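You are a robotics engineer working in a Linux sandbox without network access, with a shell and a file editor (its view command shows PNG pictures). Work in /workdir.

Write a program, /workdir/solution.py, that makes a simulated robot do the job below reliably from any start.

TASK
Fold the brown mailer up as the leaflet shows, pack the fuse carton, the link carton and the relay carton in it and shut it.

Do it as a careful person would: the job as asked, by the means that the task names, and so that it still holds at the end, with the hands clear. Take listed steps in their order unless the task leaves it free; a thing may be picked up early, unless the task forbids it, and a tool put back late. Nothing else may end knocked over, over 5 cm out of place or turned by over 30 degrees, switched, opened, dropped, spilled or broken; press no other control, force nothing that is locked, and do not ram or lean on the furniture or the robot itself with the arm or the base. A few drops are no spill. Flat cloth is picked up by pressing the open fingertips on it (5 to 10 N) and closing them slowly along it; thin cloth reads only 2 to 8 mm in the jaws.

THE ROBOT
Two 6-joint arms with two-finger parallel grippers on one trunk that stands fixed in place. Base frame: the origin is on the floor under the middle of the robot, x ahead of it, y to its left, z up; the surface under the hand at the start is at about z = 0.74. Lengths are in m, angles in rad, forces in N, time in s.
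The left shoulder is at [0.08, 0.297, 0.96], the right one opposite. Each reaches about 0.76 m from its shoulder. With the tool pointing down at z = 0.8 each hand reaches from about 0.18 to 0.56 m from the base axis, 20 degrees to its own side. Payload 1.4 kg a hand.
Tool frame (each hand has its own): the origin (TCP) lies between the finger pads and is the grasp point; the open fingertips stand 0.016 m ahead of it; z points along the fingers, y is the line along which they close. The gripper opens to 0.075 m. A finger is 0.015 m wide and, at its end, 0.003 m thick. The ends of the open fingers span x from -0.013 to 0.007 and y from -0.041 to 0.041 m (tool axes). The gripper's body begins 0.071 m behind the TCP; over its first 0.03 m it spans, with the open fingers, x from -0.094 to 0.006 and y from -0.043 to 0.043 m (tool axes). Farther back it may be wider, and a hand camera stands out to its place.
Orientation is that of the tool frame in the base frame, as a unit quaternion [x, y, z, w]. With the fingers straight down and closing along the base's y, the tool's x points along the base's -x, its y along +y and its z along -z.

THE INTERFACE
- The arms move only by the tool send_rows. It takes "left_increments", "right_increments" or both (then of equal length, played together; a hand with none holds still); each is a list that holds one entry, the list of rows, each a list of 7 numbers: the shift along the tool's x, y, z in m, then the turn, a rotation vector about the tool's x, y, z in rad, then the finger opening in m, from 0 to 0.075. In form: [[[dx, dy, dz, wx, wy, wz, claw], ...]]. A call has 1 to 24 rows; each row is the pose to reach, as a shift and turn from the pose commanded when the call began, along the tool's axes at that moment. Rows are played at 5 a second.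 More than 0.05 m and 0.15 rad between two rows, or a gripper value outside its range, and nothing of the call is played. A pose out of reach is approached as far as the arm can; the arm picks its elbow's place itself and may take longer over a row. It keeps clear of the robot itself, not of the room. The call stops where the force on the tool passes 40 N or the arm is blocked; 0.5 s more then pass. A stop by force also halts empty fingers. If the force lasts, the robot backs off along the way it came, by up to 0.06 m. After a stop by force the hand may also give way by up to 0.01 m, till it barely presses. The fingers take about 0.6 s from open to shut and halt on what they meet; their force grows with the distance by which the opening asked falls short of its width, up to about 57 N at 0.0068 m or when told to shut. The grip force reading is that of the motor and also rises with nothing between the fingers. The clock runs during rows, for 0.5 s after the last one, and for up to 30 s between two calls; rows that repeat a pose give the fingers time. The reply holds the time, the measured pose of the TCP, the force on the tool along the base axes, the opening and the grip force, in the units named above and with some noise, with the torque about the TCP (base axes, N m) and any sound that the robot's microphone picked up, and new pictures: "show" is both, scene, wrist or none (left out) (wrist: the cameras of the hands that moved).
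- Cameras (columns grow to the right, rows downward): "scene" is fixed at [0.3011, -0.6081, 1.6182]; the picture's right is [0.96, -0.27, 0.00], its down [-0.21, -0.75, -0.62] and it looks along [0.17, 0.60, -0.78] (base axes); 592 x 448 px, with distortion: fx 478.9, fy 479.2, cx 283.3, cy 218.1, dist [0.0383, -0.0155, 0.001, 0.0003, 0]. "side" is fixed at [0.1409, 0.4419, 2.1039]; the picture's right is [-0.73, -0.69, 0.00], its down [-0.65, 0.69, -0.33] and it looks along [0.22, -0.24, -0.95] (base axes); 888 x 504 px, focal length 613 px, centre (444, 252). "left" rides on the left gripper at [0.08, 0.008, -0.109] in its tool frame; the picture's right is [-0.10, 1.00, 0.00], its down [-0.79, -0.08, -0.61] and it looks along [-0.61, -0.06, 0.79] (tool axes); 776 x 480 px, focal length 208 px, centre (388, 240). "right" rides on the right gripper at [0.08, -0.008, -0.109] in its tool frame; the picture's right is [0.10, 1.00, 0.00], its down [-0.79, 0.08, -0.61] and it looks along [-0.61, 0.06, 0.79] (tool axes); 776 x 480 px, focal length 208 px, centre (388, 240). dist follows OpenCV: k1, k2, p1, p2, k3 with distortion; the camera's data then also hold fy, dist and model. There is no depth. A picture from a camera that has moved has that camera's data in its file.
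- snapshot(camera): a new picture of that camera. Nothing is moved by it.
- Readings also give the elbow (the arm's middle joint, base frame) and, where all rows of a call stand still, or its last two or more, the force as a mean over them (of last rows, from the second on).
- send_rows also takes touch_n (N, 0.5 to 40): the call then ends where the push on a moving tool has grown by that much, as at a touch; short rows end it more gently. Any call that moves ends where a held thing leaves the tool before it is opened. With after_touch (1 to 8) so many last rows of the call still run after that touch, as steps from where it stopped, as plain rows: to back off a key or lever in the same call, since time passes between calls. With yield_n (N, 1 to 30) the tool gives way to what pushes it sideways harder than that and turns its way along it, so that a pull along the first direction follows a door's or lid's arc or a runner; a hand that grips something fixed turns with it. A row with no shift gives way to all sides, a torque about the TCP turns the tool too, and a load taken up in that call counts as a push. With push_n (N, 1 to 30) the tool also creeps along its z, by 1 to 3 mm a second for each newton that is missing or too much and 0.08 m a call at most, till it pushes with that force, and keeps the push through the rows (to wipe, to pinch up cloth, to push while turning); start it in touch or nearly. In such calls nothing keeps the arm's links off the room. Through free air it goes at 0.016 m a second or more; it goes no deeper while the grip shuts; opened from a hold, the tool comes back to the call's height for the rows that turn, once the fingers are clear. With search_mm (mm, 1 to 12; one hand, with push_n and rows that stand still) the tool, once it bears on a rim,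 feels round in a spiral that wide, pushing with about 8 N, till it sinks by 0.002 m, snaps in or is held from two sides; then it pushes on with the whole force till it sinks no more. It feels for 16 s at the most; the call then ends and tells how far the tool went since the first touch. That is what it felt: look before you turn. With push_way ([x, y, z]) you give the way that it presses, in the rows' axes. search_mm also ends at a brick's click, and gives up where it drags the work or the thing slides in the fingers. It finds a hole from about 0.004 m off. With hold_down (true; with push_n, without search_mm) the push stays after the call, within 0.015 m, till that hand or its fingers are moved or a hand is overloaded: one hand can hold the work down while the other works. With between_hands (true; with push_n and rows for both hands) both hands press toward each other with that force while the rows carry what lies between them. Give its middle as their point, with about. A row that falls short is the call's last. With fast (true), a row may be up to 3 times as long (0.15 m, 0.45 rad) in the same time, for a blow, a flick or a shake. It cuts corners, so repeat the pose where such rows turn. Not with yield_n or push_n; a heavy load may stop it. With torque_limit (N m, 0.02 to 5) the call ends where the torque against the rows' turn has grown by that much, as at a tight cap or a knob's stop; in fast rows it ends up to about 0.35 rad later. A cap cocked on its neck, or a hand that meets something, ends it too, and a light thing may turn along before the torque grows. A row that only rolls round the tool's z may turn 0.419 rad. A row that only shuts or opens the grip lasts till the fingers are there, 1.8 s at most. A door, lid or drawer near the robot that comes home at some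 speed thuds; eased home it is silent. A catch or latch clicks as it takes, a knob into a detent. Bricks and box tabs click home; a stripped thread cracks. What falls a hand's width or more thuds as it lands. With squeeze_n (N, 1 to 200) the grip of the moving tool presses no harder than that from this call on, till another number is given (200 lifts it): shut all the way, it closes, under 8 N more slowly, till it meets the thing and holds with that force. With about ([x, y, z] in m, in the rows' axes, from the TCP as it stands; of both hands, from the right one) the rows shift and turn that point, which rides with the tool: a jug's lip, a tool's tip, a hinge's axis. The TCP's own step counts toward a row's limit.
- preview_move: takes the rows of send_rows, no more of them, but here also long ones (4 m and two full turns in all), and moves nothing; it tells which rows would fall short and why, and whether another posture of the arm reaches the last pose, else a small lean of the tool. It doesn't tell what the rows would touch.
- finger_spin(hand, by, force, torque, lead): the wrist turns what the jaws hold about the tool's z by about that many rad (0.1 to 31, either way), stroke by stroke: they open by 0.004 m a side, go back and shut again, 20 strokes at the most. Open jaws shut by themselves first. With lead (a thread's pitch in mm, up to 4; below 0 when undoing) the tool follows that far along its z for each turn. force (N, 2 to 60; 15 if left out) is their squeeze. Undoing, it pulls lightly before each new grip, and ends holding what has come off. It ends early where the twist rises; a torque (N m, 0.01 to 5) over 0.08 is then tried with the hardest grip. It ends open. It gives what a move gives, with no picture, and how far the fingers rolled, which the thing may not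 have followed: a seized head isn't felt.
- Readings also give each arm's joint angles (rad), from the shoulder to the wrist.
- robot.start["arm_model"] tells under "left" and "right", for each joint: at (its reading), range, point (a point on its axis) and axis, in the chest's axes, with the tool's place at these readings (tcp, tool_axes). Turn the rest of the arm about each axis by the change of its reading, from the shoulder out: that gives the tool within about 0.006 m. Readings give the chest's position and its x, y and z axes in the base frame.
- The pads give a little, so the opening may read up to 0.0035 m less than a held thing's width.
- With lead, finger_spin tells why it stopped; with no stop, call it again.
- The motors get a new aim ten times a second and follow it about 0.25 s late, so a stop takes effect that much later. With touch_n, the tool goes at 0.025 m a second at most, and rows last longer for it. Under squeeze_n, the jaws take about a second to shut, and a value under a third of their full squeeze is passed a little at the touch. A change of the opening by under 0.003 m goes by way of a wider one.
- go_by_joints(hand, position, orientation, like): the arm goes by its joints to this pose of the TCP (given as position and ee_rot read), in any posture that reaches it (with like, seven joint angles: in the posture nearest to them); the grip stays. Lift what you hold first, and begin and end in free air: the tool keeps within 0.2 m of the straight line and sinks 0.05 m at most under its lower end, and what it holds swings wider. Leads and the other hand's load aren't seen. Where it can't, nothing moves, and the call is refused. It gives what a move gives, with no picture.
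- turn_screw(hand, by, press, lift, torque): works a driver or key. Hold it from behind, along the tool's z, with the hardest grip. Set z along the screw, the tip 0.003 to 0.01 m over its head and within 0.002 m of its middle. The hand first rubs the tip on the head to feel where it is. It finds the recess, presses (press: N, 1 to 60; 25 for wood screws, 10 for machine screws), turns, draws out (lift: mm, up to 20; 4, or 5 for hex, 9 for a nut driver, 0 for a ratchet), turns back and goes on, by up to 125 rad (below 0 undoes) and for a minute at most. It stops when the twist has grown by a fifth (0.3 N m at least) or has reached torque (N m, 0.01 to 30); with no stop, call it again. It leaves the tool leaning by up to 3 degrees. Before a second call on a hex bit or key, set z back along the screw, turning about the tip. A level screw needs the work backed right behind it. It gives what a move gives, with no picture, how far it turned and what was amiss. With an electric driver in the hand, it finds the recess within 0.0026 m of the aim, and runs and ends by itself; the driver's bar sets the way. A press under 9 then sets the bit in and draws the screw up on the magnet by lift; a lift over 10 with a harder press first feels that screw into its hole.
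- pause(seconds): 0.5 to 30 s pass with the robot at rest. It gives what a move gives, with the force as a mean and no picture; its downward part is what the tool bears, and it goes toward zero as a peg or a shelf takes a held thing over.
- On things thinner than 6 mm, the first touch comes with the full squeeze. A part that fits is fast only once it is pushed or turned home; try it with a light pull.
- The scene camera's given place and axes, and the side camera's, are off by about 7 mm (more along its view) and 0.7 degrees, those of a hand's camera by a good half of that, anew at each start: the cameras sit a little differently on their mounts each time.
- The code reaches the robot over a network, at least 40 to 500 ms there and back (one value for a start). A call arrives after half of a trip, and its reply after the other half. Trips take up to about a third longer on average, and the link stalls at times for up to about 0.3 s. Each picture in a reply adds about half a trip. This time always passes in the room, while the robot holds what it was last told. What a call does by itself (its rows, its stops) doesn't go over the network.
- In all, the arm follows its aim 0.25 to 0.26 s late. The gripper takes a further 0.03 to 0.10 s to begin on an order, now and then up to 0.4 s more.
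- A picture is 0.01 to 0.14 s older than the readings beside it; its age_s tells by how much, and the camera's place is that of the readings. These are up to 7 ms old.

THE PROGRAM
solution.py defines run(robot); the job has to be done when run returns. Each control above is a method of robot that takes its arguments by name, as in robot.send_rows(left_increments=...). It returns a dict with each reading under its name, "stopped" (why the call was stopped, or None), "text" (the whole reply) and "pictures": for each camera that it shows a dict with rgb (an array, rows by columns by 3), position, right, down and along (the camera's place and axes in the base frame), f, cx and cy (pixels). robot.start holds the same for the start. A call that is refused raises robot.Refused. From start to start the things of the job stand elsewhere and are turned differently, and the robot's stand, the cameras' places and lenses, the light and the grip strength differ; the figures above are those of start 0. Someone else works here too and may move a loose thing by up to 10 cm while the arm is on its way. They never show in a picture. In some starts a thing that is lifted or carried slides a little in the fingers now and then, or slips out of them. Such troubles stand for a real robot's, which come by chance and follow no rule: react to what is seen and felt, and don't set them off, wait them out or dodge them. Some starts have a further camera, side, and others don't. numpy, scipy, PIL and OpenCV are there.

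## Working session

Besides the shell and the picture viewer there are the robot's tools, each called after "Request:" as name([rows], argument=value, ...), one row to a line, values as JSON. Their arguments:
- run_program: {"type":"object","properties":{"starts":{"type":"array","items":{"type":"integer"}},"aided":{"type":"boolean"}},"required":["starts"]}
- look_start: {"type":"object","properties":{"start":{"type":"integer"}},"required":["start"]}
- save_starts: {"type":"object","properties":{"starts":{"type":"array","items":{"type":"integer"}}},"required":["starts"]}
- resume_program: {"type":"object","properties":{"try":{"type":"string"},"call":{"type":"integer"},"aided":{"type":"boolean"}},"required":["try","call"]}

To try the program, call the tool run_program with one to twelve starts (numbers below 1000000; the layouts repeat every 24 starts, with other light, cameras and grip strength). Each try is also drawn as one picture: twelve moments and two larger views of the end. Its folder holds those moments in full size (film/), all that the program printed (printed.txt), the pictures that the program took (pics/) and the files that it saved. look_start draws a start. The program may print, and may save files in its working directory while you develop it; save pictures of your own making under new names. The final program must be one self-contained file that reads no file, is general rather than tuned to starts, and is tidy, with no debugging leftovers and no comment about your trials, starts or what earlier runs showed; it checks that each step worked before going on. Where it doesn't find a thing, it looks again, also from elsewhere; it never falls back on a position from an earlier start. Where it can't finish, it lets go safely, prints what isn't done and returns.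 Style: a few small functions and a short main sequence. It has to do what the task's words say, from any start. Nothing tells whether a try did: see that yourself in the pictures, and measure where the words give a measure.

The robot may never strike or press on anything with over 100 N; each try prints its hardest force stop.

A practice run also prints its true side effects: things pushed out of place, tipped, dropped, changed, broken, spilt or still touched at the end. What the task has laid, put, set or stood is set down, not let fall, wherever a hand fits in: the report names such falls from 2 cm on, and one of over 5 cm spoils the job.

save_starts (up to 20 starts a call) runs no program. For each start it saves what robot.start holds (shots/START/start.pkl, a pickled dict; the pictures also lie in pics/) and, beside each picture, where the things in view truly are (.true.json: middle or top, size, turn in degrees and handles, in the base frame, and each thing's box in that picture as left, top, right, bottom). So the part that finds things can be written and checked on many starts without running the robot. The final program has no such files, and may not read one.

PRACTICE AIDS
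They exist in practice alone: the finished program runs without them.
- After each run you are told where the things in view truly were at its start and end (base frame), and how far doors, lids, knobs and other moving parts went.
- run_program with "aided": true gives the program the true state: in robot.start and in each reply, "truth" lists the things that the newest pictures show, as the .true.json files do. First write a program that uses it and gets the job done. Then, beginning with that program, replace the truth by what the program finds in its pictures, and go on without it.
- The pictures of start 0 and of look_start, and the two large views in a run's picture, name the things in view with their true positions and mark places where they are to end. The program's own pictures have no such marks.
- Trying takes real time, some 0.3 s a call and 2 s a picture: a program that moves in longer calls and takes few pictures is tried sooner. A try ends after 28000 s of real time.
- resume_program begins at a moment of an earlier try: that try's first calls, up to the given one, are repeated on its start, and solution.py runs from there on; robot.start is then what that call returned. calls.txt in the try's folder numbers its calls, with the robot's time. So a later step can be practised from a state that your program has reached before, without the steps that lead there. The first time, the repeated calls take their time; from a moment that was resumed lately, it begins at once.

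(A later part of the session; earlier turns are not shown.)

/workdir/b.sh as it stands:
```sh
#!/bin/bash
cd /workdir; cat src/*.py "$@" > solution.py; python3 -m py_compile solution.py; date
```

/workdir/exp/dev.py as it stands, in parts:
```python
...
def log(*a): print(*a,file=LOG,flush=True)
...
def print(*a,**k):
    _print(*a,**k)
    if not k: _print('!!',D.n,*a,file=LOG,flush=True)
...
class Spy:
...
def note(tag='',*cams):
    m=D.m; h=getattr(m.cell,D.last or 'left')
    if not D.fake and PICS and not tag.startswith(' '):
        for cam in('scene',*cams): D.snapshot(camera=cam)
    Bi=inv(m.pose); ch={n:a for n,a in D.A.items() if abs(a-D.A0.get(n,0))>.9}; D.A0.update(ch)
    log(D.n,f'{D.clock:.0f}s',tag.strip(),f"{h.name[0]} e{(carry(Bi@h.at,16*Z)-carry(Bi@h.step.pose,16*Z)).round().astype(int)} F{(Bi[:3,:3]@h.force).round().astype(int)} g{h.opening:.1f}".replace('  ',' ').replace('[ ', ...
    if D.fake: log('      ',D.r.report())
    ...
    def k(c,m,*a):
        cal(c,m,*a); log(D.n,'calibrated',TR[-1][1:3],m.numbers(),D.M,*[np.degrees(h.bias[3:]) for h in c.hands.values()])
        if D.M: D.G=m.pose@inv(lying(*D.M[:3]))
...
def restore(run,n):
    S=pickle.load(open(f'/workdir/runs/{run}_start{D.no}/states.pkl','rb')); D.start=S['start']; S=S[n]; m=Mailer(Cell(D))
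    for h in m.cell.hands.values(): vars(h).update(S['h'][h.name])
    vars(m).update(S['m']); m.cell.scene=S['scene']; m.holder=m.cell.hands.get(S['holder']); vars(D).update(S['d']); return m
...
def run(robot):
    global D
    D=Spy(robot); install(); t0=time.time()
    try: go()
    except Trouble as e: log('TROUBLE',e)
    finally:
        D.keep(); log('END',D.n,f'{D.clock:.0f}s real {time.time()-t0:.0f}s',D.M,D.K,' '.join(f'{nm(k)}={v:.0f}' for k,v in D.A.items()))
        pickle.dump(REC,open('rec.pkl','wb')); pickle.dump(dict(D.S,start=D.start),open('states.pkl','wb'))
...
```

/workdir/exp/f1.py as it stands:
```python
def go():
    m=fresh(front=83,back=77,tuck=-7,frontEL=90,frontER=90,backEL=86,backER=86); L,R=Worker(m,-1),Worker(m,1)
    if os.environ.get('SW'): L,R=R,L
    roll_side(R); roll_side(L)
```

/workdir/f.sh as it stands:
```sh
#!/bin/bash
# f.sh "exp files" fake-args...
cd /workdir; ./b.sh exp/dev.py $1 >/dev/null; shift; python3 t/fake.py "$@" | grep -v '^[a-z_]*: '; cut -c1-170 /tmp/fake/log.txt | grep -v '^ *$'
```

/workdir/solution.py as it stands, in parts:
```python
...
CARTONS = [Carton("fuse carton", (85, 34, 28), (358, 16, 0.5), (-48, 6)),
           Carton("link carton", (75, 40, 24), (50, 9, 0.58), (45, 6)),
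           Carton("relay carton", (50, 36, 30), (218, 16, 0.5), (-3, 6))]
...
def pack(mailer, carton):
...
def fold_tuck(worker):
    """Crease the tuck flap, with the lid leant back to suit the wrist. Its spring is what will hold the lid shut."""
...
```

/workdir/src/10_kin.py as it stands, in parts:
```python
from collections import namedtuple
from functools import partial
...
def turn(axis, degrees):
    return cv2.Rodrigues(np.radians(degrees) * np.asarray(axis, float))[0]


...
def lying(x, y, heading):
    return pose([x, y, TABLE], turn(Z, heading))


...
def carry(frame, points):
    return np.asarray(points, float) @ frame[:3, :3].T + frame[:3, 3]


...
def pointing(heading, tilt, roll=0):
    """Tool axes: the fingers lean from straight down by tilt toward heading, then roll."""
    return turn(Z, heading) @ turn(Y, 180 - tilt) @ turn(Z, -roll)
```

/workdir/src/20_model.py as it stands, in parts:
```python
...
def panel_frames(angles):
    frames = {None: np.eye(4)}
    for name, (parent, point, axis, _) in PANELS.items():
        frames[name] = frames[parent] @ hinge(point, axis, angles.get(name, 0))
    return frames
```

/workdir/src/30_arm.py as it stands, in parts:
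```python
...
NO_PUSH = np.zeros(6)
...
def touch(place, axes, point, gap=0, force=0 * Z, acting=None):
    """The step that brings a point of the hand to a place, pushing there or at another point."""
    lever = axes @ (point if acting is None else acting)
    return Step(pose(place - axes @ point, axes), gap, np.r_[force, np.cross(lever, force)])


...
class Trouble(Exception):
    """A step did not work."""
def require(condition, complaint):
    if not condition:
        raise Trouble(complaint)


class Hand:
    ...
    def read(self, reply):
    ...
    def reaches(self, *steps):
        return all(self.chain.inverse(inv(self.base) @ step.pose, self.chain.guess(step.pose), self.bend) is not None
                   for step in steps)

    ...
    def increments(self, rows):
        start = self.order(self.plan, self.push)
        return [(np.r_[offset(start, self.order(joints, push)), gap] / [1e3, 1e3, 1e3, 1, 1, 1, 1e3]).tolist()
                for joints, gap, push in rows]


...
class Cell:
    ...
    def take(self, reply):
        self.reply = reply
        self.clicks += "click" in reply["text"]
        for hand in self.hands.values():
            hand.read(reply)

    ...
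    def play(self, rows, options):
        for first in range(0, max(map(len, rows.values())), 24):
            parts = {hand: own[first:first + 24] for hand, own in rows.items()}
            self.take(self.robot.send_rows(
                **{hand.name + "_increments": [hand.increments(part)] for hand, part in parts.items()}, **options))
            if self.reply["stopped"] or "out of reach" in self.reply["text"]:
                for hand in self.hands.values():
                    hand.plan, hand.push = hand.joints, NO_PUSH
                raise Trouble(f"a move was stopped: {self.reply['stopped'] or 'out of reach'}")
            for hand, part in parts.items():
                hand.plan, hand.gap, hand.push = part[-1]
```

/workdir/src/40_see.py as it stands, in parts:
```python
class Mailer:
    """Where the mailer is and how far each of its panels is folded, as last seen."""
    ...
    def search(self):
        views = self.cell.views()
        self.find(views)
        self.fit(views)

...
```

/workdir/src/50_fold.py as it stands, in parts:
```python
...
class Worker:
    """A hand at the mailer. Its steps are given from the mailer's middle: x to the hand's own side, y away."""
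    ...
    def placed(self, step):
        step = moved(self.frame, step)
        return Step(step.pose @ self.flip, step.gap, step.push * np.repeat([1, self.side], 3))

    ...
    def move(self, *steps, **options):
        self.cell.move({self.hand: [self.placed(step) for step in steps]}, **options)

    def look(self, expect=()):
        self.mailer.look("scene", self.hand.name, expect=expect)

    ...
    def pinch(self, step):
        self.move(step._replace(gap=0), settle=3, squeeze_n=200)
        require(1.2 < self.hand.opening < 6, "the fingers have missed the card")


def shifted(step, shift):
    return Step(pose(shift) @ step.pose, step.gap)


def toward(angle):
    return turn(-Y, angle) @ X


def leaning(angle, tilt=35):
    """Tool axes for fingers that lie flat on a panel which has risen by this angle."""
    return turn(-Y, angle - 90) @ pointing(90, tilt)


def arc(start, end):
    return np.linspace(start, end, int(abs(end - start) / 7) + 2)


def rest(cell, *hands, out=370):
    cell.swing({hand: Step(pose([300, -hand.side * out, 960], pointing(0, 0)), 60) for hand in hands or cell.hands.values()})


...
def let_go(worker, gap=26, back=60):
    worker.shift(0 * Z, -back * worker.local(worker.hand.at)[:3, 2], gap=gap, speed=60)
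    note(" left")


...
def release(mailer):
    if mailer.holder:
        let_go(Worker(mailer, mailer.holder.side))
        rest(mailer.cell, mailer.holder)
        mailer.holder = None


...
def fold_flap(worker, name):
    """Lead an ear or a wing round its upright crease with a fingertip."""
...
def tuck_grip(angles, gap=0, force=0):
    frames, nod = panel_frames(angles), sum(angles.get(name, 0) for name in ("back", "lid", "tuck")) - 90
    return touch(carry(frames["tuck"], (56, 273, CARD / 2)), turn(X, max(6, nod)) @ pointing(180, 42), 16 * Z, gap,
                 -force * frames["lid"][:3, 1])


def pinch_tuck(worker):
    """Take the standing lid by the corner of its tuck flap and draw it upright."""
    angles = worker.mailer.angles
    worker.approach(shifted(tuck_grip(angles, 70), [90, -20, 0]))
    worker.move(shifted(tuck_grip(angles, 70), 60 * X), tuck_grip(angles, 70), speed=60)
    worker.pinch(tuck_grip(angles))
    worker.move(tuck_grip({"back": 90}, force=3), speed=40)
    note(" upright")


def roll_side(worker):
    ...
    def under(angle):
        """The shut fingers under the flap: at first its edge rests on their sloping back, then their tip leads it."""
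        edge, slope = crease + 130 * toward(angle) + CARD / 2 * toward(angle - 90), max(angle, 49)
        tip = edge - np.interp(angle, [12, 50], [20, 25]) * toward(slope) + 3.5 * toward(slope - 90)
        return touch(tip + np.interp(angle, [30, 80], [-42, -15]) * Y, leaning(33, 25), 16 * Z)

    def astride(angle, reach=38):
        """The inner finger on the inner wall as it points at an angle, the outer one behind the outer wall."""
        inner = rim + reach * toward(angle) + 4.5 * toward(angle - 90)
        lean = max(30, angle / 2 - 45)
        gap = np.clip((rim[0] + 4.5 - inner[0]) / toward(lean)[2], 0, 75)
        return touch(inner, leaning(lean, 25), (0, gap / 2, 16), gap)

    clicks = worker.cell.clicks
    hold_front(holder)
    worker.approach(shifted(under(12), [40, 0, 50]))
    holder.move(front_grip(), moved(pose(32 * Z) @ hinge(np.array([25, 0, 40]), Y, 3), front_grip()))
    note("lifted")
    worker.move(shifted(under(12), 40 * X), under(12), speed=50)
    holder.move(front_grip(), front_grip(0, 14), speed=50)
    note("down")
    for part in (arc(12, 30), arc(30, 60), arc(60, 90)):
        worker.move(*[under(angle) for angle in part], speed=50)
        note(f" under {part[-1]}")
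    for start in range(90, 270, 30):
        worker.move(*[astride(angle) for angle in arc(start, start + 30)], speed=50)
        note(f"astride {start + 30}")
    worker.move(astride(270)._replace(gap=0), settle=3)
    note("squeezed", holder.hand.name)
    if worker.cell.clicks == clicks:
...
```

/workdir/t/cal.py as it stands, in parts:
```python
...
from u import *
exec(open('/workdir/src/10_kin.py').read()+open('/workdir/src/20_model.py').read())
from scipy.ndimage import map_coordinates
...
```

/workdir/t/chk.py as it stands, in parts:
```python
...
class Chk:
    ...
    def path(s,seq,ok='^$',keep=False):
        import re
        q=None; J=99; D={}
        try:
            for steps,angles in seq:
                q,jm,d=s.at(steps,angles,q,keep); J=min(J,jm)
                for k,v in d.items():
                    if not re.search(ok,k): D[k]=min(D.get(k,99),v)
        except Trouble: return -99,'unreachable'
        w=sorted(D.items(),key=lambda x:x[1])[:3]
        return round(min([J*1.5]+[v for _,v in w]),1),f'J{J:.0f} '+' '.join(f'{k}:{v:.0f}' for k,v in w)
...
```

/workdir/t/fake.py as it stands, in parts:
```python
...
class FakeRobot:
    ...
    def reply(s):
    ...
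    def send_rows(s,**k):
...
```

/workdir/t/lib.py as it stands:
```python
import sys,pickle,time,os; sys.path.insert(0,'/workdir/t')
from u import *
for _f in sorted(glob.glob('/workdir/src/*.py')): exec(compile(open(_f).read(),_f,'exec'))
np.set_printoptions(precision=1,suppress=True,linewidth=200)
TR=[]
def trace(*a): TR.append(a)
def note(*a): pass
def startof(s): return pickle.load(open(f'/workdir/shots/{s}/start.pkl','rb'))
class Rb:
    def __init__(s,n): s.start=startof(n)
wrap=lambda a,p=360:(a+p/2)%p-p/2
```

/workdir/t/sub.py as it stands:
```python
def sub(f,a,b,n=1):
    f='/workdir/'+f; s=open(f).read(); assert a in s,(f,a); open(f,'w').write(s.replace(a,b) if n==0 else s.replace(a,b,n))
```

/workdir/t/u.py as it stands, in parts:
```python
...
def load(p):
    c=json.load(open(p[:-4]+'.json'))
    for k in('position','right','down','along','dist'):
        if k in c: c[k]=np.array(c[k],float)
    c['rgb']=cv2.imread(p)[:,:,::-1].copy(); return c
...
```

```bash
cd /workdir && cat t/sub.py && python3 - <<'E'
import sys; sys.path.insert(0,'t')
from sub import sub
sub('src/30_arm.py','''        for first in range(0, max(map(len, rows.values())), 24):
            parts = {hand: own[first:first + 24] for hand, own in rows.items()}
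            self.take(self.robot.send_rows(
                **{hand.name + "_increments": [hand.increments(part)] for hand, part in parts.items()}, **options))
            if self.reply["stopped"] or "out of reach" in self.reply["text"]:
                for hand in self.hands.values():
                    hand.plan, hand.push = hand.joints, NO_PUSH
                raise Trouble(f"a move was stopped: {self.reply['stopped'] or 'out of reach'}")
            for hand, part in parts.items():
                hand.plan, hand.gap, hand.push = part[-1]
''','''        """Send rows, 24 at a time. A stop because card has slid out from between open fingers does no harm."""
        while any(rows.values()):
            self.take(self.robot.send_rows(
                **{hand.name + "_increments": [hand.increments(own[:24])] for hand, own in rows.items()}, **options))
            stop = self.reply["stopped"] or "out of reach" in self.reply["text"] and "out of reach"
            if not stop:
                for hand, own in rows.items():
                    hand.plan, hand.gap, hand.push = own[:24][-1]
                rows = {hand: own[24:] for hand, own in rows.items()}
                continue
            count = max(map(len, rows.values()))
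            rows = {hand: rows.get(hand, count * [(hand.plan, hand.gap, hand.push)]) for hand in self.hands.values()}
            for hand in rows:
                hand.plan, hand.push = hand.joints, NO_PUSH
            slid = re.search(r"row (\\d+) \\((\\w+) hand\\): the held thing left", stop)
            require(slid and rows[getattr(self, slid[2])][int(slid[1]) - 1][1] > 0, stop)
            rows = {hand: own[int(slid[1]) - 1:] for hand, own in rows.items()}
''')
sub('src/10_kin.py','from collections import namedtuple','import re\nfrom collections import namedtuple')
s=open('src/50_fold.py').read()
i=s.index('    for part in (arc(12, 30)')
s=s[:i]+'''    worker.move(*[under(angle) for angle in arc(12, 90)], speed=60)
    note(" under")
    worker.move(*[astride(angle) for angle in arc(90, 195)], speed=50)
    note("astride 195")
    if worker.mailer.angles["outer", holder.side] < 45:
        release(worker.mailer)
        pinch_tuck(holder)
    for start in range(195, 270, 25):
        worker.move(*[astride(angle) for angle in arc(start, start + 25)], speed=50)
        note(f" astride {start + 25}")
    worker.move(astride(270)._replace(gap=1), settle=3)
    note("squeezed", holder.hand.name)
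    if worker.cell.clicks == clicks:
        worker.move(astride(270)._replace(gap=1, push=np.r_[-10 * Z, 0, 0, 0]), settle=2)
        note("pushed", worker.hand.name)
    let_go(worker, 30, 70)
    if not worker.mailer.holder:
        let_go(holder, 40, 50)
    rest(worker.cell, *[hand for hand in worker.cell.hands.values() if hand is not worker.mailer.holder])
    worker.mailer.look(expect=dict.fromkeys(["back", *[(name, worker.side) for name in ("outer", "rim", "inner")]], 90))
    require(worker.mailer.angles["outer", worker.side] > 75, "the side wall has come undone")
'''
s=s.replace('tuck_grip({"back": 90}, force=3)','tuck_grip({"back": 90}, force=5)')
open('src/50_fold.py','w').write(s)
E
sed -i 's/back=77/back=72/' exp/f1.py; time SW=1 ./f.sh exp/f1.py 22 410 0 -90
```

```text
def sub(f,a,b,n=1):
    f='/workdir/'+f; s=open(f).read(); assert a in s,(f,a); open(f,'w').write(s.replace(a,b) if n==0 else s.replace(a,b,n))
dry run ok
7 10s hold front r e[0 0 0] F[0 -1 8] g3.2 (410, 0, -90, 0) front=90 back=68 tuck=-7 frontER=90 backER=86 frontEL=90 backEL=86
       Rf/front:57N
10 14s lifted r e[2 0 -1] F[0 0 -1] g3.0 (410, 0, -90, 14) front=76 back=65 outerR=2
       Rf/front:61N
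12 18s down r e[0 -1 0] F[0 0 13] g3.2 (410, 0, -90, 0) front=90 back=68 outerR=0 outerL=6 rimL=4 innerL=4
       Lf/innerL:1N Rf/front:60N Lf/table:4
13 24s under l e[-1 -1 -1] F[-1 -1 0] g-4.0  backEL=88 outerL=88 rimL=3 innerL=2
       Lf/innerL:4N Rf/front:63N Lf/table:4
14 28s astride 195 l e[13 9 45] F[-45 -28 71] g68.5 (415, -12, -92, 0) frontEL=128 backEL=93 outerL=91 rimL=20 innerL=6
       Lf/outerL:80N Lf/rimL:32N Lf/innerL:52N Rf/front:63N
15 30s left r e[0 0 0] F[-1 0 0] g26.0 (422, -23, -91, 0) frontEL=92 backEL=92 rimL=15 innerL=5
       Lf/outerL:73N Lf/innerL:54N Rf/front:10N Lf/rimL:0 RF/front:8
23 44s upright r e[0 4 2] F[0 1 6] g3.1 (423, -29, -92, 0) front=83 back=86 lid=2 tuck=9 frontEL=90 backEL=86 outerL=56 rimL=28 innerL=3
       Lf/innerL:54N Rf/tuck:61N Lf/rimL:48N LF/innerL:11N Lf/outerL:52N Lbody/innerL:4N Lf/front_earL:7
24 46s astride 220 l e[-2 -9 1] F[-7 -4 14] g52.6 (429, -34, -91, 0) back=87 outerL=62 rimL=45 innerL=8
       Lbody/innerL:44N LF/innerL:65N Lf/outerL:48N Rf/tuck:69N Lf/rimL:0 Lf/innerL:5 LF/rimL:5 LF/outerL:8
25 47s astride 245 l e[-7 -10 -1] F[-5 -1 10] g49.9 (430, -34, -91, 0) outerL=58 rimL=57 innerL=10
       Lbody/innerL:44N LF/innerL:66N Lf/outerL:53N Rf/tuck:71N Lf/rimL:0 Lf/innerL:4 LF/rimL:6
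26 49s astride 270 l e[-8 -9 -2] F[-3 0 4] g44.6 (430, -35, -92, 1) rimL=34 innerL=45
       Lbody/innerL:58N LF/innerL:64N Lf/rimL:71N Lf/outerL:52N Rf/tuck:77N Lf/innerL:0 Lf/front_earL:3 LF/front_earL:7 LF/rimL:7
27 50s squeezed l e[-8 -9 -2] F[-3 0 4] g44.5 (430, -35, -92, 0) tuck=8
       Lbody/innerL:62N LF/innerL:62N Lf/rimL:101N Rf/tuck:77N Lf/outerL:11N Lf/innerL:0 Lf/front_earL:3 LF/front_earL:7 LF/rimL:7
28 51s pushed l e[-13 -10 -7] F[-3 3 5] g44.4 (430, -36, -92, 0) frontEL=85 outerL=51 rimL=41
       Lbody/innerL:60N LF/innerL:61N Lf/rimL:109N Rf/tuck:81N Lf/front_earL:1N Lf/outerL:7N Lf/innerL:0 LF/front_earL:1 LF/rimL:7
29 53s left l e[-1 1 0] F[0 1 0] g30.0 (428, -34, -92, 0) back=88 tuck=6 frontEL=90 outerL=61 rimL=36 innerL=24
       Lbody/innerL:61N LF/innerL:61N Lf/rimL:102N Lf/outerL:31N Lf/innerL:2N Rf/tuck:84N Lf/front_earL:1N LF/front_earL:2 LF/rimL:7
30 55s left r e[0 0 0] F[-1 0 0] g40.0  back=68 lid=-0 tuck=10 outerL=60 rimL=37
       Lf/innerL:1N Rf/tuck:1N
TROUBLE the side wall has come undone
END 32 59s real 6s (428, -34, -92, 0) {'fuse carton': (530, 385, 740, 0, 0), 'link carton': (530, -385, 740, 0, 0), 'relay carton': (470, 462, 740, 0, 0)} front=83 back=6
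!! 32 dry run ok
real	0m6.877s
user	0m6.906s
sys	0m0.079s
```

```bash
cd /workdir && python3 - <<'E'
import sys; sys.path.insert(0,'t')
from sub import sub
sub('src/50_fold.py','''    def astride(angle, reach=38):
        """The inner finger on the inner wall as it points at an angle, the outer one behind the outer wall."""
        inner = rim + reach * toward(angle) + 4.5 * toward(angle - 90)
        lean = max(30, angle / 2 - 45)
        gap = np.clip((rim[0] + 4.5 - inner[0]) / toward(lean)[2], 0, 75)
        return touch(inner, leaning(lean, 25), (0, gap / 2, 16), gap)
''','''    def astride(angle):
        """The inner finger on the inner wall as it points at an angle, the outer one behind the outer wall."""
        reach, lean, force = [np.interp(angle, [90, 120, 180, 270], values)
                              for values in ([43, 49, 48, 38], [33, 35, 48, 90], [0, 4, 2, 0])]
        inner = rim + reach * toward(angle) + 4.5 * toward(angle - 90)
        gap = np.clip((rim[0] + 4.5 + force - inner[0]) / toward(lean)[2], 1, 75)
        return touch(inner, leaning(lean, 25), (0, gap / 2, 16), gap, -force * X)
''')
E
time SW=1 ./f.sh exp/f1.py 22 410 0 -90 | tail -n +7
```

```text
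       Lf/innerL:1N Rf/front:60N Lf/table:4
13 24s under l e[-1 -1 -1] F[-1 -1 0] g-4.0  backEL=88 outerL=88 rimL=3 innerL=2
       Lf/innerL:4N Rf/front:63N Lf/table:4
14 28s astride 195 l e[9 8 36] F[-40 -28 73] g74.6 (414, -8, -91, 0) frontEL=93 backEL=92 outerL=91 rimL=21 innerL=6
       Lf/innerL:67N Lf/outerL:76N Rf/front:60N Lf/rimL:0 Lf/front_earL:4 LF/innerL:8
15 30s left r e[0 0 0] F[-1 0 0] g26.0 (419, -12, -90, 0) front=90 back=69 frontEL=91 rimL=16 innerL=4
       Lf/innerL:68N Lf/outerL:73N Rf/front:10N LF/innerL:3 Lf/front_earL:4 RF/front:7
23 44s upright r e[1 3 2] F[1 1 6] g3.1 (433, -19, -89, 0) front=83 back=90 lid=2 tuck=5 frontEL=90 backEL=86 outerL=61 rimL=35 innerL=3
       Lf/innerL:65N Lf/outerL:57N LF/innerL:26N Lbody/innerL:3N Rf/tuck:62N Lf/front_earL:4 Lf/rimL:8
24 46s astride 220 l e[0 -6 -1] F[-3 -2 4] g57.9 (434, -20, -89, 0) outerL=66 rimL=50 innerL=8
       LF/innerL:67N Lbody/innerL:33N Lf/outerL:46N LF/outerL:17N Rf/tuck:62N Lf/rimL:0 LF/rimL:0 Lf/innerL:6
25 48s astride 245 l e[4 -8 0] F[-1 0 4] g55.8 (433, -20, -89, 0) outerL=70 rimL=53 innerL=9
       Lbody/innerL:32N LF/innerL:64N Lf/outerL:53N Rf/tuck:60N Lf/rimL:0 LF/rimL:0 LF/outerL:1 Lf/innerL:5
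26 49s astride 270 l e[2 -9 -2] F[0 0 2] g52.1 (433, -20, -89, 1) back=88 rimL=59 innerL=10
       LF/innerL:66N Lbody/innerL:33N Lf/outerL:53N Rf/tuck:60N Lf/rimL:0 LF/rimL:2 LF/outerL:4 Lf/innerL:5
27 50s squeezed l e[-6 -10 -1] F[-2 -1 7] g47.9 (434, -20, -89, 1) outerL=65 rimL=62 innerL=9
       Lbody/innerL:38N LF/innerL:65N Lf/outerL:51N Lf/rimL:7N Rf/tuck:60N Lf/innerL:4 LF/rimL:5 LF/outerL:8
28 51s pushed l e[-21 -11 -6] F[-6 2 10] g43.4 (434, -21, -89, 1) frontEL=82 outerL=53 rimL=75 innerL=5
       Lbody/innerL:52N LF/innerL:65N Lf/rimL:27N Lf/outerL:43N Lf/front_earL:0N Rf/tuck:60N LF/front_earL:2 Lf/innerL:4 LF/rimL:7
29 54s left l e[-1 1 0] F[-1 1 0] g30.0 (432, -22, -89, 0) frontEL=90 outerL=67 rimL=48 innerL=1
       LF/innerL:64N Lbody/innerL:54N Lf/front_earL:7N Lf/rimL:35N Lf/innerL:1N Rf/tuck:63N Lf/outerL:28N LF/front_earL:3
30 56s left r e[0 0 0] F[0 0 0] g40.0 (432, -24, -89, 0) back=68 lid=-0 tuck=10 outerL=65 rimL=50
       Lf/innerL:1N Rf/tuck:1N
TROUBLE the side wall has come undone
END 32 60s real 7s (432, -24, -89, 0) {'fuse carton': (530, 385, 740, 0, 0), 'link carton': (530, -385, 740, 0, 0), 'relay carton': (470, 462, 740, 0, 0)} front=83 back=6
!! 32 dry run ok
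real	0m6.985s
user	0m7.118s
sys	0m0.067s
```

```bash
cd /workdir && cat > exp/fine.py <<'E'
_wm=Worker.move
def _fine(s,*steps,**k):
    if len(steps)<6: return _wm(s,*steps,**k)
    for i in range(0,len(steps),2): _wm(s,*steps[i:i+2],**k); note(f' .{i}')
Worker.move=_fine
E
SW=1 ./f.sh "exp/f1.py exp/fine.py" 22 410 0 -90 | grep -A18 -m1 " under"
```

```text
19 26s under l e[-1 0 -1] F[-1 -1 0] g-4.0  
20 27s .0 l e[-1 -1 -2] F[-2 -1 0] g10.8  backEL=91 outerL=90 rimL=6 innerL=5
       Lf/innerL:2N Rf/front:59N
21 28s .2 l e[1 -1 1] F[-2 0 0] g33.1 (411, -1, -90, 0) backEL=92 rimL=20 innerL=3
       Lf/innerL:5N Rf/front:63N Lf/rimL:9
22 29s .4 l e[3 -2 3] F[-2 -1 1] g53.5  backEL=94 rimL=32
       Lf/innerL:1N Lf/outerL:1N Rf/front:65N Lf/rimL:0
23 29s .6 l e[3 0 16] F[-21 -9 22] g63.7 (412, -4, -90, 0) 
       Lf/outerL:33N Lf/innerL:1N Rf/front:64N Lf/rimL:0
24 30s .8 l e[4 0 6] F[-2 0 3] g71.0 (412, -5, -91, 0) backEL=96 rimL=51 innerL=4
       Lf/outerL:42N Lf/innerL:1N Rf/front:64N Lf/rimL:1 Lf/front_earL:4
25 31s .10 l e[4 0 5] F[-2 -1 4] g74.3  back=69 backEL=101 rimL=61 innerL=6
       Lf/innerL:2N Lf/outerL:3N Rf/front:67N Lf/front_earL:3
26 32s .12 l e[3 0 3] F[-2 0 1] g74.1  backEL=93 outerL=88 rimL=56 innerL=31
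       Lf/innerL:4N Lf/outerL:14N Rf/front:59N Lf/front_earL:3
27 33s .14 l e[3 0 3] F[-2 -1 2] g68.1  backEL=91 rimL=53 innerL=48
       Lf/innerL:2N Lf/outerL:4N Rf/front:64N Lf/front_earL:4
28 33s .16 l e[3 0 3] F[-2 -1 2] g63.7 (412, -5, -90, 0) backEL=90 rimL=49 innerL=58
       Lf/innerL:2N Lf/outerL:3N Rf/front:67N Lf/front_earL:4
```

```bash
cd /workdir && python3 - <<'E'
import sys; sys.path.insert(0,'t')
from sub import sub
sub('src/50_fold.py','''        reach, lean, force = [np.interp(angle, [90, 120, 180, 270], values)
                              for values in ([43, 49, 48, 38], [33, 35, 48, 90], [0, 4, 2, 0])]''','''        reach, lean, clear = [np.interp(angle, [90, 125, 185, 270], values)
                              for values in ([43, 47, 46, 38], [33, 37, 50, 90], [22, 18, 4.5, 4.5])]''')
sub('src/50_fold.py','rim[0] + 4.5 + force - inner[0]','rim[0] + clear - inner[0]')
sub('src/50_fold.py','(0, gap / 2, 16), gap, -force * X)','(0, gap / 2, 16), gap)')
E
time SW=1 ./f.sh exp/f1.py 22 410 0 -90 | tail -n +7
```

```text
       Lf/innerL:1N Rf/front:60N Lf/table:4
13 24s under l e[-1 -1 -1] F[-1 -1 0] g-4.0  backEL=88 outerL=88 rimL=3 innerL=2
       Lf/innerL:4N Rf/front:63N Lf/table:4
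14 28s astride 195 l e[-1 1 1] F[-4 -1 4] g60.4 (410, -1, -90, 0) back=69 backEL=96 outerL=90 rimL=46 innerL=63
       Lf/innerL:4N Lf/outerL:8N Rf/front:68N Lf/front_earL:3
15 30s left r e[0 0 0] F[-1 0 0] g26.0  front=83
       Lf/innerL:2N Lf/outerL:4N Rf/front:3 Lf/front_earL:3
21 43s upright r e[3 4 1] F[2 1 7] g3.1 (420, -5, -90, 0) back=89 lid=2 tuck=6 backEL=88 outerL=80 rimL=58 innerL=56
       Lf/innerL:3N Rf/tuck:66N Lf/outerL:4N Lf/front_earL:3
22 44s astride 220 l e[-1 4 1] F[0 1 -1] g44.2  front=84 frontEL=88 outerL=85 rimL=48 innerL=87
       Lf/innerL:5N Lf/outerL:6N Rf/tuck:60N Lf/front_earL:4
23 46s astride 245 l e[1 2 0] F[0 1 -2] g26.5 (419, -4, -90, 0) backEL=89 outerL=88 rimL=64 innerL=94
       Lf/innerL:3N Lf/outerL:4N Rf/tuck:60N Lf/front_earL:3 LF/outerL:9 Lf/rimL:9
24 47s astride 270 l e[1 0 0] F[0 0 -2] g9.9 (417, -3, -90, 1) frontEL=90 outerL=90 rimL=90 innerL=90
       Lf/innerL:10N Lf/outerL:9N Rf/tuck:60N LF/innerL:1 Lf/rimL:1 LF/rimL:2 LF/outerL:3 Lf/front_earL:3 LF/front_earL:5 Lf/back_earL:6
25 48s squeezed l e[1 0 0] F[1 0 -2] g9.6  
       Lf/innerL:45N Lf/outerL:49N Rf/tuck:60N Lf/rimL:1 LF/rimL:2 LF/outerL:3 LF/innerL:3 Lf/front_earL:3 LF/front_earL:5 Lf/back_earL:6
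26 51s left l e[0 0 0] F[0 1 0] g30.0 (417, -3, -90, 0) 
       Rf/tuck:61N Lf/innerL:17N Lf/outerL:15N
27 53s left r e[0 0 0] F[0 0 0] g40.0  back=84 lid=-0 tuck=10
       Rf/tuck:0N
34 64s hold front l e[0 0 0] F[0 -1 8] g3.2  front=90
       Lf/front:59N
37 68s lifted l e[-2 -2 -2] F[1 0 -1] g3.1 (414, -3, -90, 8) front=83
       Lf/front:60N
39 72s down l e[-1 -1 0] F[1 0 14] g3.2 (416, -2, -90, 0) front=90 outerR=6 rimR=4 innerR=4
       Rf/innerR:2N Lf/front:61N Rf/table:5
40 77s under r e[1 0 -1] F[1 0 0] g-4.0 (416, -1, -89, 0) backER=89 outerR=87 rimR=3 innerR=2
       Rf/innerR:3N Lf/front:62N Rf/table:5
41 81s astride 195 r e[0 1 2] F[3 -1 4] g60.4 (417, -1, -89, 0) backER=90 outerR=90 rimR=92 innerR=9
       Rf/innerR:3N Rf/outerR:9N Lf/front:62N Rf/front_earR:3 Rf/back_earR:9
42 82s astride 220 r e[0 1 1] F[1 0 2] g43.9 (416, -1, -89, 0) backER=89 outerR=88 rimR=85 innerR=47
       Rf/innerR:4N Rf/outerR:7N Lf/front:60N Rf/front_earR:3 Rf/back_earR:8
43 84s astride 245 r e[-1 1 0] F[0 0 -1] g26.4 (416, -1, -90, 0) outerR=88 rimR=84 innerR=74
       Rf/innerR:2N Rf/outerR:3N Lf/front:60N Rf/front_earR:3 Rf/back_earR:7 RF/outerR:9
44 85s astride 270 r e[-2 -1 -1] F[-1 0 -2] g10.0 (415, -1, -90, 0) outerR=90 rimR=90 innerR=90
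       Rf/innerR:8N Rf/outerR:8N Lf/front:60N Rf/rimR:1 RF/rimR:3 Rf/front_earR:3 Rf/back_earR:4 RF/outerR:4 RF/innerR:4 RF/front_earR:9
45 86s squeezed r e[-1 -1 -1] F[-2 0 -2] g9.6  
       Rf/innerR:42N Rf/outerR:57N Lf/front:59N Rf/rimR:1 RF/rimR:3 Rf/front_earR:3 Rf/back_earR:4 RF/outerR:4 RF/innerR:4 RF/front_earR:9
46 89s left r e[0 0 0] F[0 1 0] g30.0  
       Lf/front:60N Rf/innerR:11N
END 48 91s real 10s (415, -1, -90, 0) {'fuse carton': (530, 385, 740, 0, 0), 'link carton': (530, -385, 740, 0, 0), 'relay carton': (470, 462, 740, 0, 0)} front=90 back=8
!! 48 dry run ok
real	0m10.250s
user	0m10.388s
sys	0m0.068s
```

```bash
cd /workdir && python3 - <<'E'
import sys; sys.path.insert(0,'t')
from sub import sub
sub('src/50_fold.py','''    worker.move(shifted(tuck_grip(angles, 70), 60 * X), tuck_grip(angles, 70), speed=60)
    worker.pinch(tuck_grip(angles))
''','''    worker.move(shifted(tuck_grip(angles, 70), 60 * X), tuck_grip(angles, 70), tuck_grip({"back": 90}, 30), speed=60)
    worker.pinch(tuck_grip({"back": 90}))
''')
E
SW=1 ./f.sh exp/f1.py 22 410 0 -90 | sed -n '14,25p'
cat > exp/e.py <<'E'
def go():
    m=restore('050',329); L,R=Worker(m,-1),Worker(m,1)
    roll_side(L); roll_side(R)
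    for c in CARTONS: pack(m,c)
    log(D.n,'== wings')
    for w in R,L: fold_flap(w,'wing')
    log(D.n,'== tuck')
    fold_tuck(L)
E
./b.sh exp/dev.py exp/e.py; cd /tmp && mkdir -p x_start22 && cd x_start22 && python3 - <<'E'
import pickle
exec(open('/workdir/solution.py').read())
class R:
    Refused=RuntimeError; start=pickle.load(open('/workdir/shots/22/start.pkl','rb'))
    def send_rows(s,**k): print({a:np.array(v).shape for a,v in k.items()}); raise SystemExit
run(R())
E
cat log.txt
```

```text
21 42s upright r e[1 -4 0] F[1 -1 7] g3.1 (412, -3, -90, 0) back=86 lid=6 tuck=2 backEL=89 outerL=85 rimL=58 innerL=55
       Lf/innerL:2N Lf/outerL:3N Rf/tuck:61N Lf/front_earL:3 Lf/back_earL:7
22 44s astride 220 l e[-2 3 0] F[-1 1 0] g44.1  frontEL=88 rimL=61 innerL=75
       Lf/innerL:2N Lf/outerL:4N Rf/tuck:64N Lf/front_earL:4 Lf/back_earL:7
23 45s astride 245 l e[0 3 0] F[0 1 -2] g26.5  outerL=88 rimL=66 innerL=92
       Lf/innerL:2N Lf/outerL:4N Rf/tuck:65N Lf/front_earL:3 Lf/back_earL:6 LF/outerL:8 Lf/rimL:9 LF/rimL:9
24 47s astride 270 l e[0 0 -1] F[0 1 -2] g9.9 (410, -2, -90, 1) frontEL=90 backEL=90 outerL=90 rimL=90 innerL=90
       Lf/innerL:9N Lf/outerL:8N Rf/tuck:67N LF/innerL:1 Lf/rimL:1 LF/rimL:2 LF/outerL:3 Lf/front_earL:3 Lf/back_earL:3 LF/front_earL:6 Lm5/tuck:6
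25 48s squeezed l e[-1 0 -1] F[0 0 -1] g9.6 (409, -1, -90, 1) 
       Lf/innerL:44N Lf/outerL:49N Rf/tuck:66N Lf/rimL:1 LF/rimL:2 LF/outerL:3 LF/innerL:3 Lf/front_earL:3 Lf/back_earL:3 Lm5/tuck:6 LF/front_earL:6
26 50s left l e[0 0 0] F[0 1 0] g30.0 (411, -1, -91, 0) tuck=1
       Rf/tuck:66N Lm5/tuck:7 Lf/outerL:14N Lf/innerL:13N
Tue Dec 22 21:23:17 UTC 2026
{'left_increments': (1, 17, 7)}
!! 329 {'left_increments': (1, 17, 7)}
END 329 0s real 0s (410, -3, -90, 0) {'fuse carton': (519, 380, 754, 180, 0), 'link carton': (518, -390, 752, -1, 0), 'relay carton': (457, 454, 755, 0, 0)} frontER=93 front=90 outerR=0 rimR=0 frontEL=91 innerR=-0 outerL=0 backER=87 back=70 rimL=-0 innerL=-0 backEL=86 wingL=0 lid=-0 wingR=0 tuck=-5
```

Request:
resume_program(try="050_start22", call=329, aided=true)

```text
start 22: the program ran to its end; ended at 703 s after 18 calls; force stops 0; side effects: mailer left side is still touched; mailer left inner is still touched; picture: runs/051_start22/film.png
truly, at the start (base frame, m): brown mailer middle [0.454, 0.046, 0.741], turned -89.0 degrees; fuse carton middle [0.479, 0.416, 0.754], turned -91.0 degrees; brown mailer inside top [0.458, 0.046, 0.743], turned -89.0 degrees; link carton middle [0.613, -0.283, 0.752], turned -21.0 degrees; relay carton middle [0.624, 0.507, 0.755], turned 13.0 degrees; brown mailer right front ear middle [0.367, -0.082, 0.741], turned to -0.0 degrees (shut 90.0, open 0.0); brown mailer front wall middle [0.364, 0.044, 0.741], turned to 0.0 degrees (shut 90.0, open 0.0); brown mailer right outer wall middle [0.456, -0.089, 0.741], turned to -0.0 degrees (shut 90.0, open 0.0); brown mailer right wall top middle [0.456, -0.124, 0.741], turned to 0.0 degrees (shut 90.0, open 0.0); brown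 mailer left front ear middle [0.363, 0.171, 0.741], turned to -0.0 degrees (shut 90.0, open 0.0); brown mailer right inner wall middle [0.457, -0.158, 0.741], turned to 0.0 degrees (shut 90.0, open 0.0); brown mailer left outer wall middle [0.452, 0.181, 0.741], turned to -0.0 degrees (shut 90.0, open 0.0); brown mailer right back ear middle [0.545, -0.079, 0.741], turned to 0.0 degrees (shut 90.0, open 0.0); brown mailer back wall middle [0.545, 0.047, 0.741], turned to -0.0 degrees (shut 90.0, open 0.0); brown mailer left wall top middle [0.451, 0.216, 0.741], turned to 0.0 degrees (shut 90.0, open 0.0); brown mailer left inner wall middle [0.451, 0.25, 0.741], turned to 0.0 degrees (shut 90.0, open 0.0)
truly, at the end (base frame, m): brown mailer middle [0.411, -0.003, 0.741], turned -89.0 degrees; fuse carton middle [0.519, 0.38, 0.754], turned 180.0 degrees; brown mailer inside top [0.415, -0.003, 0.743], turned -89.0 degrees; link carton middle [0.518, -0.39, 0.752], turned -1.0 degrees; relay carton middle [0.457, 0.454, 0.755], turned 0.0 degrees; brown mailer left wall top middle [0.41, 0.098, 0.807], turned to 46.2 degrees (shut 90.0, open 0.0); brown mailer left inner wall middle [0.41, 0.066, 0.801], turned to 59.3 degrees (shut 90.0, open 0.0); brown mailer left outer wall middle [0.41, 0.1, 0.773], turned to 89.3 degrees (shut 90.0, open 0.0); brown mailer left front ear middle [0.373, 0.096, 0.775], turned to 90.8 degrees (shut 90.0, open 0.0); brown mailer left back ear middle [0.455, 0.095, 0.779], turned to 93.8 degrees (shut 90.0, open 0.0); brown mailer right lid wing middle [0.512, -0.118, 0.855], turned to 0.1 degrees (shut 90.0, open 0.0); brown mailer front wall middle [0.348, -0.004, 0.773], turned to 83.0 degrees (shut 90.0, open 0.0); brown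 mailer back wall middle [0.481, -0.003, 0.771], turned to 70.2 degrees (shut 90.0, open 0.0); brown mailer left lid wing middle [0.51, 0.113, 0.855], turned to 0.1 degrees (shut 90.0, open 0.0); brown mailer lid middle [0.511, -0.003, 0.855], turned to -0.1 degrees (shut 90.0, open 0.0); brown mailer tuck flap middle [0.542, -0.002, 0.934], turned to -5.1 degrees (shut 90.0, open 0.0)
truly, parts that move: brown mailer right front ear turns from 90 (shut) to 0 (open) degrees: -0 at the start, -5.9 to 156 on the way, 93.3 at the end; brown mailer front wall turns from 90 (shut) to 0 (open) degrees: 0 at the start, 0 to 138.7 on the way, 83 at the end; brown mailer right outer wall turns from 90 (shut) to 0 (open) degrees: -0 at the start, -0 to 2.3 on the way, 0.4 at the end; brown mailer right wall top turns from 90 (shut) to 0 (open) degrees: 0 at the start, -0.3 to 0.1 on the way, 0 at the end; brown mailer left front ear turns from 90 (shut) to 0 (open) degrees: -0 at the start, -5.9 to 151.7 on the way, 90.8 at the end; brown mailer right inner wall turns from 90 (shut) to 0 (open) degrees: 0 at the start, 0 to 0.3 on the way, -0 at the end; brown mailer left outer wall turns from 90 (shut) to 0 (open) degrees: -0 at the start, -1.6 to 90.4 on the way, 89.3 at the end; brown mailer right back ear turns from 90 (shut) to 0 (open) degrees: 0 at the start, -1.2 to 145.7 on the way, 86.9 at the end
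```

```bash
cd /workdir; cut -c1-230 runs/051*/log.txt
```

```text
333    look 529 0.34 [-1.  1.  0.] front+5 backER+6 frontER-5  
335 676s lifted r e[0 -1 -2] F[-1 0 -2] g2.6 (408, 1, -90, 13) frontER=93 front=77 outerR=2 frontEL=91 backER=87 back=70 backEL=86 tuck=-5
338 681s down r e[1 0 -2] F[0 -1 17] g2.6 (411, -2, -89, 0) front=90 outerR=1 outerL=7 rimL=4 innerL=3
339 687s under l e[-2 -2 -1] F[-1 3 -1] g0.0  outerL=84 rimL=6 innerL=5
341 691s astride 195 l e[0 4 3] F[-2 -2 2] g63.0 (411, -2, -90, 0) outerL=90 rimL=48 innerL=54 backEL=97
342 694s left r e[-1 1 1] F[-1 1 -2] g26.7 (411, -3, -90, 0) front=83 outerL=90 rimL=46 innerL=59 backEL=94
347    look 390 0.61 [-0.  1. -0.] backER+5 frontER-5 backEL-6  
TROUBLE the right hand cannot reach [553. -61. 954.] [ 0.1  0.7 -0.7]
END 347 702s real 96s (411, -3, -89, 0) {'fuse carton': (519, 380, 754, 180, 0), 'link carton': (518, -390, 752, -1, 0), 'relay carton': (457, 454, 755, 0, 0)} frontER=93 front=83 outerR=0 rimR=0 frontEL=91 innerR=-0 outerL=89 bac
```

```bash
cd /workdir && cat > /tmp/a.py <<'E'
exec(open('/workdir/t/lib.py').read())
S=pickle.load(open('/workdir/runs/050_start22/states.pkl','rb')); c=Cell(Rb(22)); m=Mailer(c)
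for h in c.hands.values(): vars(h).update(S[329]['h'][h.name])
print(np.degrees(c.right.chain.limits))
for x in (420,432):
  m.pose=lying(x,0,-90)
  for sd in(1,-1):
    w=Worker(m,sd)
    for back in(90,80,72,66):
      p=carry(panel_frames({'back':back,'tuck':-6})['tuck'],(56,273,1.5))
      print(x,sd,back,p.round(),[(t,min([n for n in range(-30,30,2) if w.hand.reaches(*[w.placed(touch(p+d*X,turn(X,n)@pointing(180,t),16*Z)) for d in(0,60)])]+[99])) for t in(30,42,55,65,75)])
E
python3 /tmp/a.py
```

```text
[[-147.4  172.4]
 [ -87.4  117.4]
 [   2.6  174.4]
 [ -87.4   87.4]
 [   2.6  177.4]
 [-117.4  117.4]]
420 1 90 [ 56.  63. 215.] [(30, 0), (42, -6), (55, -10), (65, -12), (75, -16)]
420 1 80 [ 56. 100. 211.] [(30, 6), (42, 0), (55, -4), (65, -6), (75, -10)]
420 1 72 [ 56. 129. 204.] [(30, 10), (42, 4), (55, 0), (65, -2), (75, -4)]
420 1 66 [ 56. 149. 195.] [(30, 14), (42, 8), (55, 4), (65, 2), (75, 0)]
420 -1 90 [ 56.  63. 215.] [(30, -2), (42, -8), (55, -12), (65, -18), (75, -22)]
420 -1 80 [ 56. 100. 211.] [(30, 4), (42, -2), (55, -8), (65, -10), (75, -16)]
420 -1 72 [ 56. 129. 204.] [(30, 8), (42, 4), (55, -2), (65, -6), (75, -10)]
420 -1 66 [ 56. 149. 195.] [(30, 12), (42, 8), (55, 2), (65, -2), (75, -4)]
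432 1 90 [ 56.  63. 215.] [(30, 2), (42, -4), (55, -8), (65, -10), (75, -14)]
432 1 80 [ 56. 100. 211.] [(30, 8), (42, 2), (55, -2), (65, -4), (75, -8)]
432 1 72 [ 56. 129. 204.] [(30, 12), (42, 8), (55, 4), (65, 0), (75, -2)]
432 1 66 [ 56. 149. 195.] [(30, 16), (42, 12), (55, 8), (65, 6), (75, 4)]
432 -1 90 [ 56.  63. 215.] [(30, 0), (42, -6), (55, -10), (65, -16), (75, -20)]
432 -1 80 [ 56. 100. 211.] [(30, 6), (42, 0), (55, -4), (65, -8), (75, -12)]
432 -1 72 [ 56. 129. 204.] [(30, 12), (42, 6), (55, 0), (65, -2), (75, -6)]
432 -1 66 [ 56. 149. 195.] [(30, 14), (42, 10), (55, 4), (65, 2), (75, 0)]
```

```bash
cd /workdir && python3 - <<'E'
import sys; sys.path.insert(0,'t')
from sub import sub
sub('src/50_fold.py','turn(X, max(6, nod)) @ pointing(180, 42)','turn(X, max(4 - nod / 2, nod)) @ pointing(180, 42)')
E
SW=1 ./f.sh exp/f1.py 22 422 0 -90 | sed -n '14,17p'; ./b.sh exp/dev.py exp/e.py
```

```text
21 42s upright r e[1 -3 0] F[1 0 7] g3.0 (424, -3, -90, 0) back=88 lid=5 tuck=0 backEL=88 outerL=82 rimL=58 innerL=56
       Lf/innerL:2N Rf/tuck:70N Lf/outerL:5N Lf/front_earL:3 Lf/back_earL:7
22 44s astride 220 l e[-3 3 0] F[-1 1 0] g44.1  front=84 frontEL=88 outerL=85 rimL=54 innerL=82
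       Lf/innerL:4N Lf/outerL:5N Rf/tuck:67N Lf/front_earL:4 Lf/back_earL:7
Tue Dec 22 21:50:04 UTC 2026
```

Request:
resume_program(try="050_start22", call=329, aided=true)

```text
start 22: the program ran to its end; ended at 730 s after 38 calls; force stops 0; side effects: none; picture: runs/052_start22/film.png
truly, at the start (base frame, m): brown mailer middle [0.454, 0.046, 0.741], turned -89.0 degrees; fuse carton middle [0.479, 0.416, 0.754], turned -91.0 degrees; brown mailer inside top [0.458, 0.046, 0.743], turned -89.0 degrees; link carton middle [0.613, -0.283, 0.752], turned -21.0 degrees; relay carton middle [0.624, 0.507, 0.755], turned 13.0 degrees; brown mailer right front ear middle [0.367, -0.082, 0.741], turned to -0.0 degrees (shut 90.0, open 0.0); brown mailer front wall middle [0.364, 0.044, 0.741], turned to 0.0 degrees (shut 90.0, open 0.0); brown mailer right outer wall middle [0.456, -0.089, 0.741], turned to -0.0 degrees (shut 90.0, open 0.0); brown mailer right wall top middle [0.456, -0.124, 0.741], turned to 0.0 degrees (shut 90.0, open 0.0); brown mailer left front ear middle [0.363, 0.171, 0.741], turned to -0.0 degrees (shut 90.0, open 0.0); brown mailer right inner wall middle [0.457, -0.158, 0.741], turned to 0.0 degrees (shut 90.0, open 0.0); brown mailer left outer wall middle [0.452, 0.181, 0.741], turned to -0.0 degrees (shut 90.0, open 0.0); brown mailer right back ear middle [0.545, -0.079, 0.741], turned to 0.0 degrees (shut 90.0, open 0.0); brown mailer back wall middle [0.545, 0.047, 0.741], turned to -0.0 degrees (shut 90.0, open 0.0); brown mailer left wall top middle [0.451, 0.216, 0.741], turned to 0.0 degrees (shut 90.0, open 0.0); brown mailer left inner wall middle [0.451, 0.25, 0.741], turned to 0.0 degrees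 (shut 90.0, open 0.0)
truly, at the end (base frame, m): brown mailer middle [0.408, -0.004, 0.741], turned -90.0 degrees; fuse carton middle [0.519, 0.38, 0.754], turned 180.0 degrees; brown mailer inside top [0.412, -0.004, 0.743], turned -90.0 degrees; link carton middle [0.518, -0.39, 0.752], turned -1.0 degrees; relay carton middle [0.457, 0.454, 0.755], turned 0.0 degrees; brown mailer right inner wall middle [0.41, -0.209, 0.742], turned to -0.0 degrees (shut 90.0, open 0.0); brown mailer left wall top middle [0.408, 0.139, 0.794], turned to 37.6 degrees (shut 90.0, open 0.0); brown mailer left inner wall middle [0.408, 0.111, 0.811], turned to 64.8 degrees (shut 90.0, open 0.0); brown mailer right wall top middle [0.409, -0.174, 0.742], turned to 0.0 degrees (shut 90.0, open 0.0); brown mailer left lid wing middle [0.487, 0.111, 0.861], turned to 0.1 degrees (shut 90.0, open 0.0); brown mailer left outer wall middle [0.408, 0.119, 0.766], turned to 51.0 degrees (shut 90.0, open 0.0); brown mailer left front ear middle [0.371, 0.096, 0.775], turned to 87.8 degrees (shut 90.0, open 0.0); brown mailer right front ear middle [0.372, -0.103, 0.775], turned to 93.2 degrees (shut 90.0, open 0.0); brown mailer right lid wing middle [0.488, -0.119, 0.861], turned to 0.1 degrees (shut 90.0, open 0.0); brown mailer right outer wall middle [0.409, -0.139, 0.742], turned to 0.3 degrees (shut 90.0, open 0.0); brown mailer left back ear middle [0.446, 0.097, 0.776], turned to 86.5 degrees (shut 90.0, open 0.0)
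truly, parts that move: brown mailer right front ear turns from 90 (shut) to 0 (open) degrees: -0 at the start, -0 to 93.4 on the way, 93.2 at the end; brown mailer front wall turns from 90 (shut) to 0 (open) degrees: 0 at the start, 0 to 90.3 on the way, 82.7 at the end; brown mailer right outer wall turns from 90 (shut) to 0 (open) degrees: -0 at the start, -0 to 2.2 on the way, 0.3 at the end; brown mailer right wall top turns from 90 (shut) to 0 (open) degrees: 0 at the start, 0 to 0 on the way, 0 at the end; brown mailer left front ear turns from 90 (shut) to 0 (open) degrees: -0 at the start, -0 to 91.2 on the way, 87.8 at the end; brown mailer right inner wall turns from 90 (shut) to 0 (open) degrees: 0 at the start, 0 to 0 on the way, -0 at the end; brown mailer left outer wall turns from 90 (shut) to 0 (open) degrees: -0 at the start, -0 to 90.3 on the way, 51 at the end; brown mailer right back ear turns from 90 (shut) to 0 (open) degrees: 0 at the start, 0 to 86.9 on the way, 86.9 at the end
```

```bash
cd /workdir; tail -n +5 runs/052*/log.txt | cut -c1-230 
```

```text
341 691s astride 195 l e[-1 4 2] F[-1 2 0] g59.5  outerL=90 rimL=45 innerL=62 backEL=96
342 694s left r e[-1 1 1] F[-1 3 -1] g26.6 (410, -4, -89, 0) front=83 outerL=88 rimL=46 innerL=60 backEL=92
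347    look 376 0.41 [-1.  1. -0.] backER+5 frontER-5 backEL-4  
350 710s upright r e[2 1 -1] F[1 0 5] g2.1 (410, -5, -89, 0) back=87 rimL=48 innerL=59 backEL=89 lid=2 tuck=5
351 711s astride 220 l e[1 3 3] F[0 -1 1] g47.2  outerL=90 rimL=62 innerL=67
352 713s astride 245 l e[3 3 2] F[-1 -3 2] g29.4  frontEL=89 outerL=88 rimL=67 innerL=85
  # 353 {'stopped in row 5 (left hand)': 'the held thing left the tool; the commanded pose is now the measured one'} stopped in row 5 (left hand): the held thing left the tool; the commanded pose is now the measured one
354 717s astride 270 l e[2 4 2] F[1 2 0] g9.4  outerL=90 innerL=112
357 718s squeezed l e[2 4 1] F[0 -1 1] g8.4 (410, -4, -89, 0) 
360 720s pushed l e[1 3 0] F[2 2 13] g8.4  rimL=68
361 723s left l e[-1 -1 -2] F[0 1 -1] g30.3 (409, -4, -89, 0) frontEL=88 outerL=52 rimL=38 innerL=65 backEL=86
362 725s left r e[1 -1 -3] F[-1 1 0] g39.8 (408, -4, -90, 0) back=80 tuck=2
367    look 869 0.52 [0. 1. 0.] front-15 frontER-6 frontEL-20 outerL+16 rimL+48 innerL+25 BAD 
TROUBLE the side wall has come undone
END 367 730s real 168s (408, -4, -90, 0) {'fuse carton': (519, 380, 754, 180, 0), 'link carton': (518, -390, 752, -1, 0), 'relay carton': (457, 454, 755, 0, 0)} frontER=93 front=83 outerR=0 rimR=0 frontEL=88 innerR=-0 outerL=51 ba
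```

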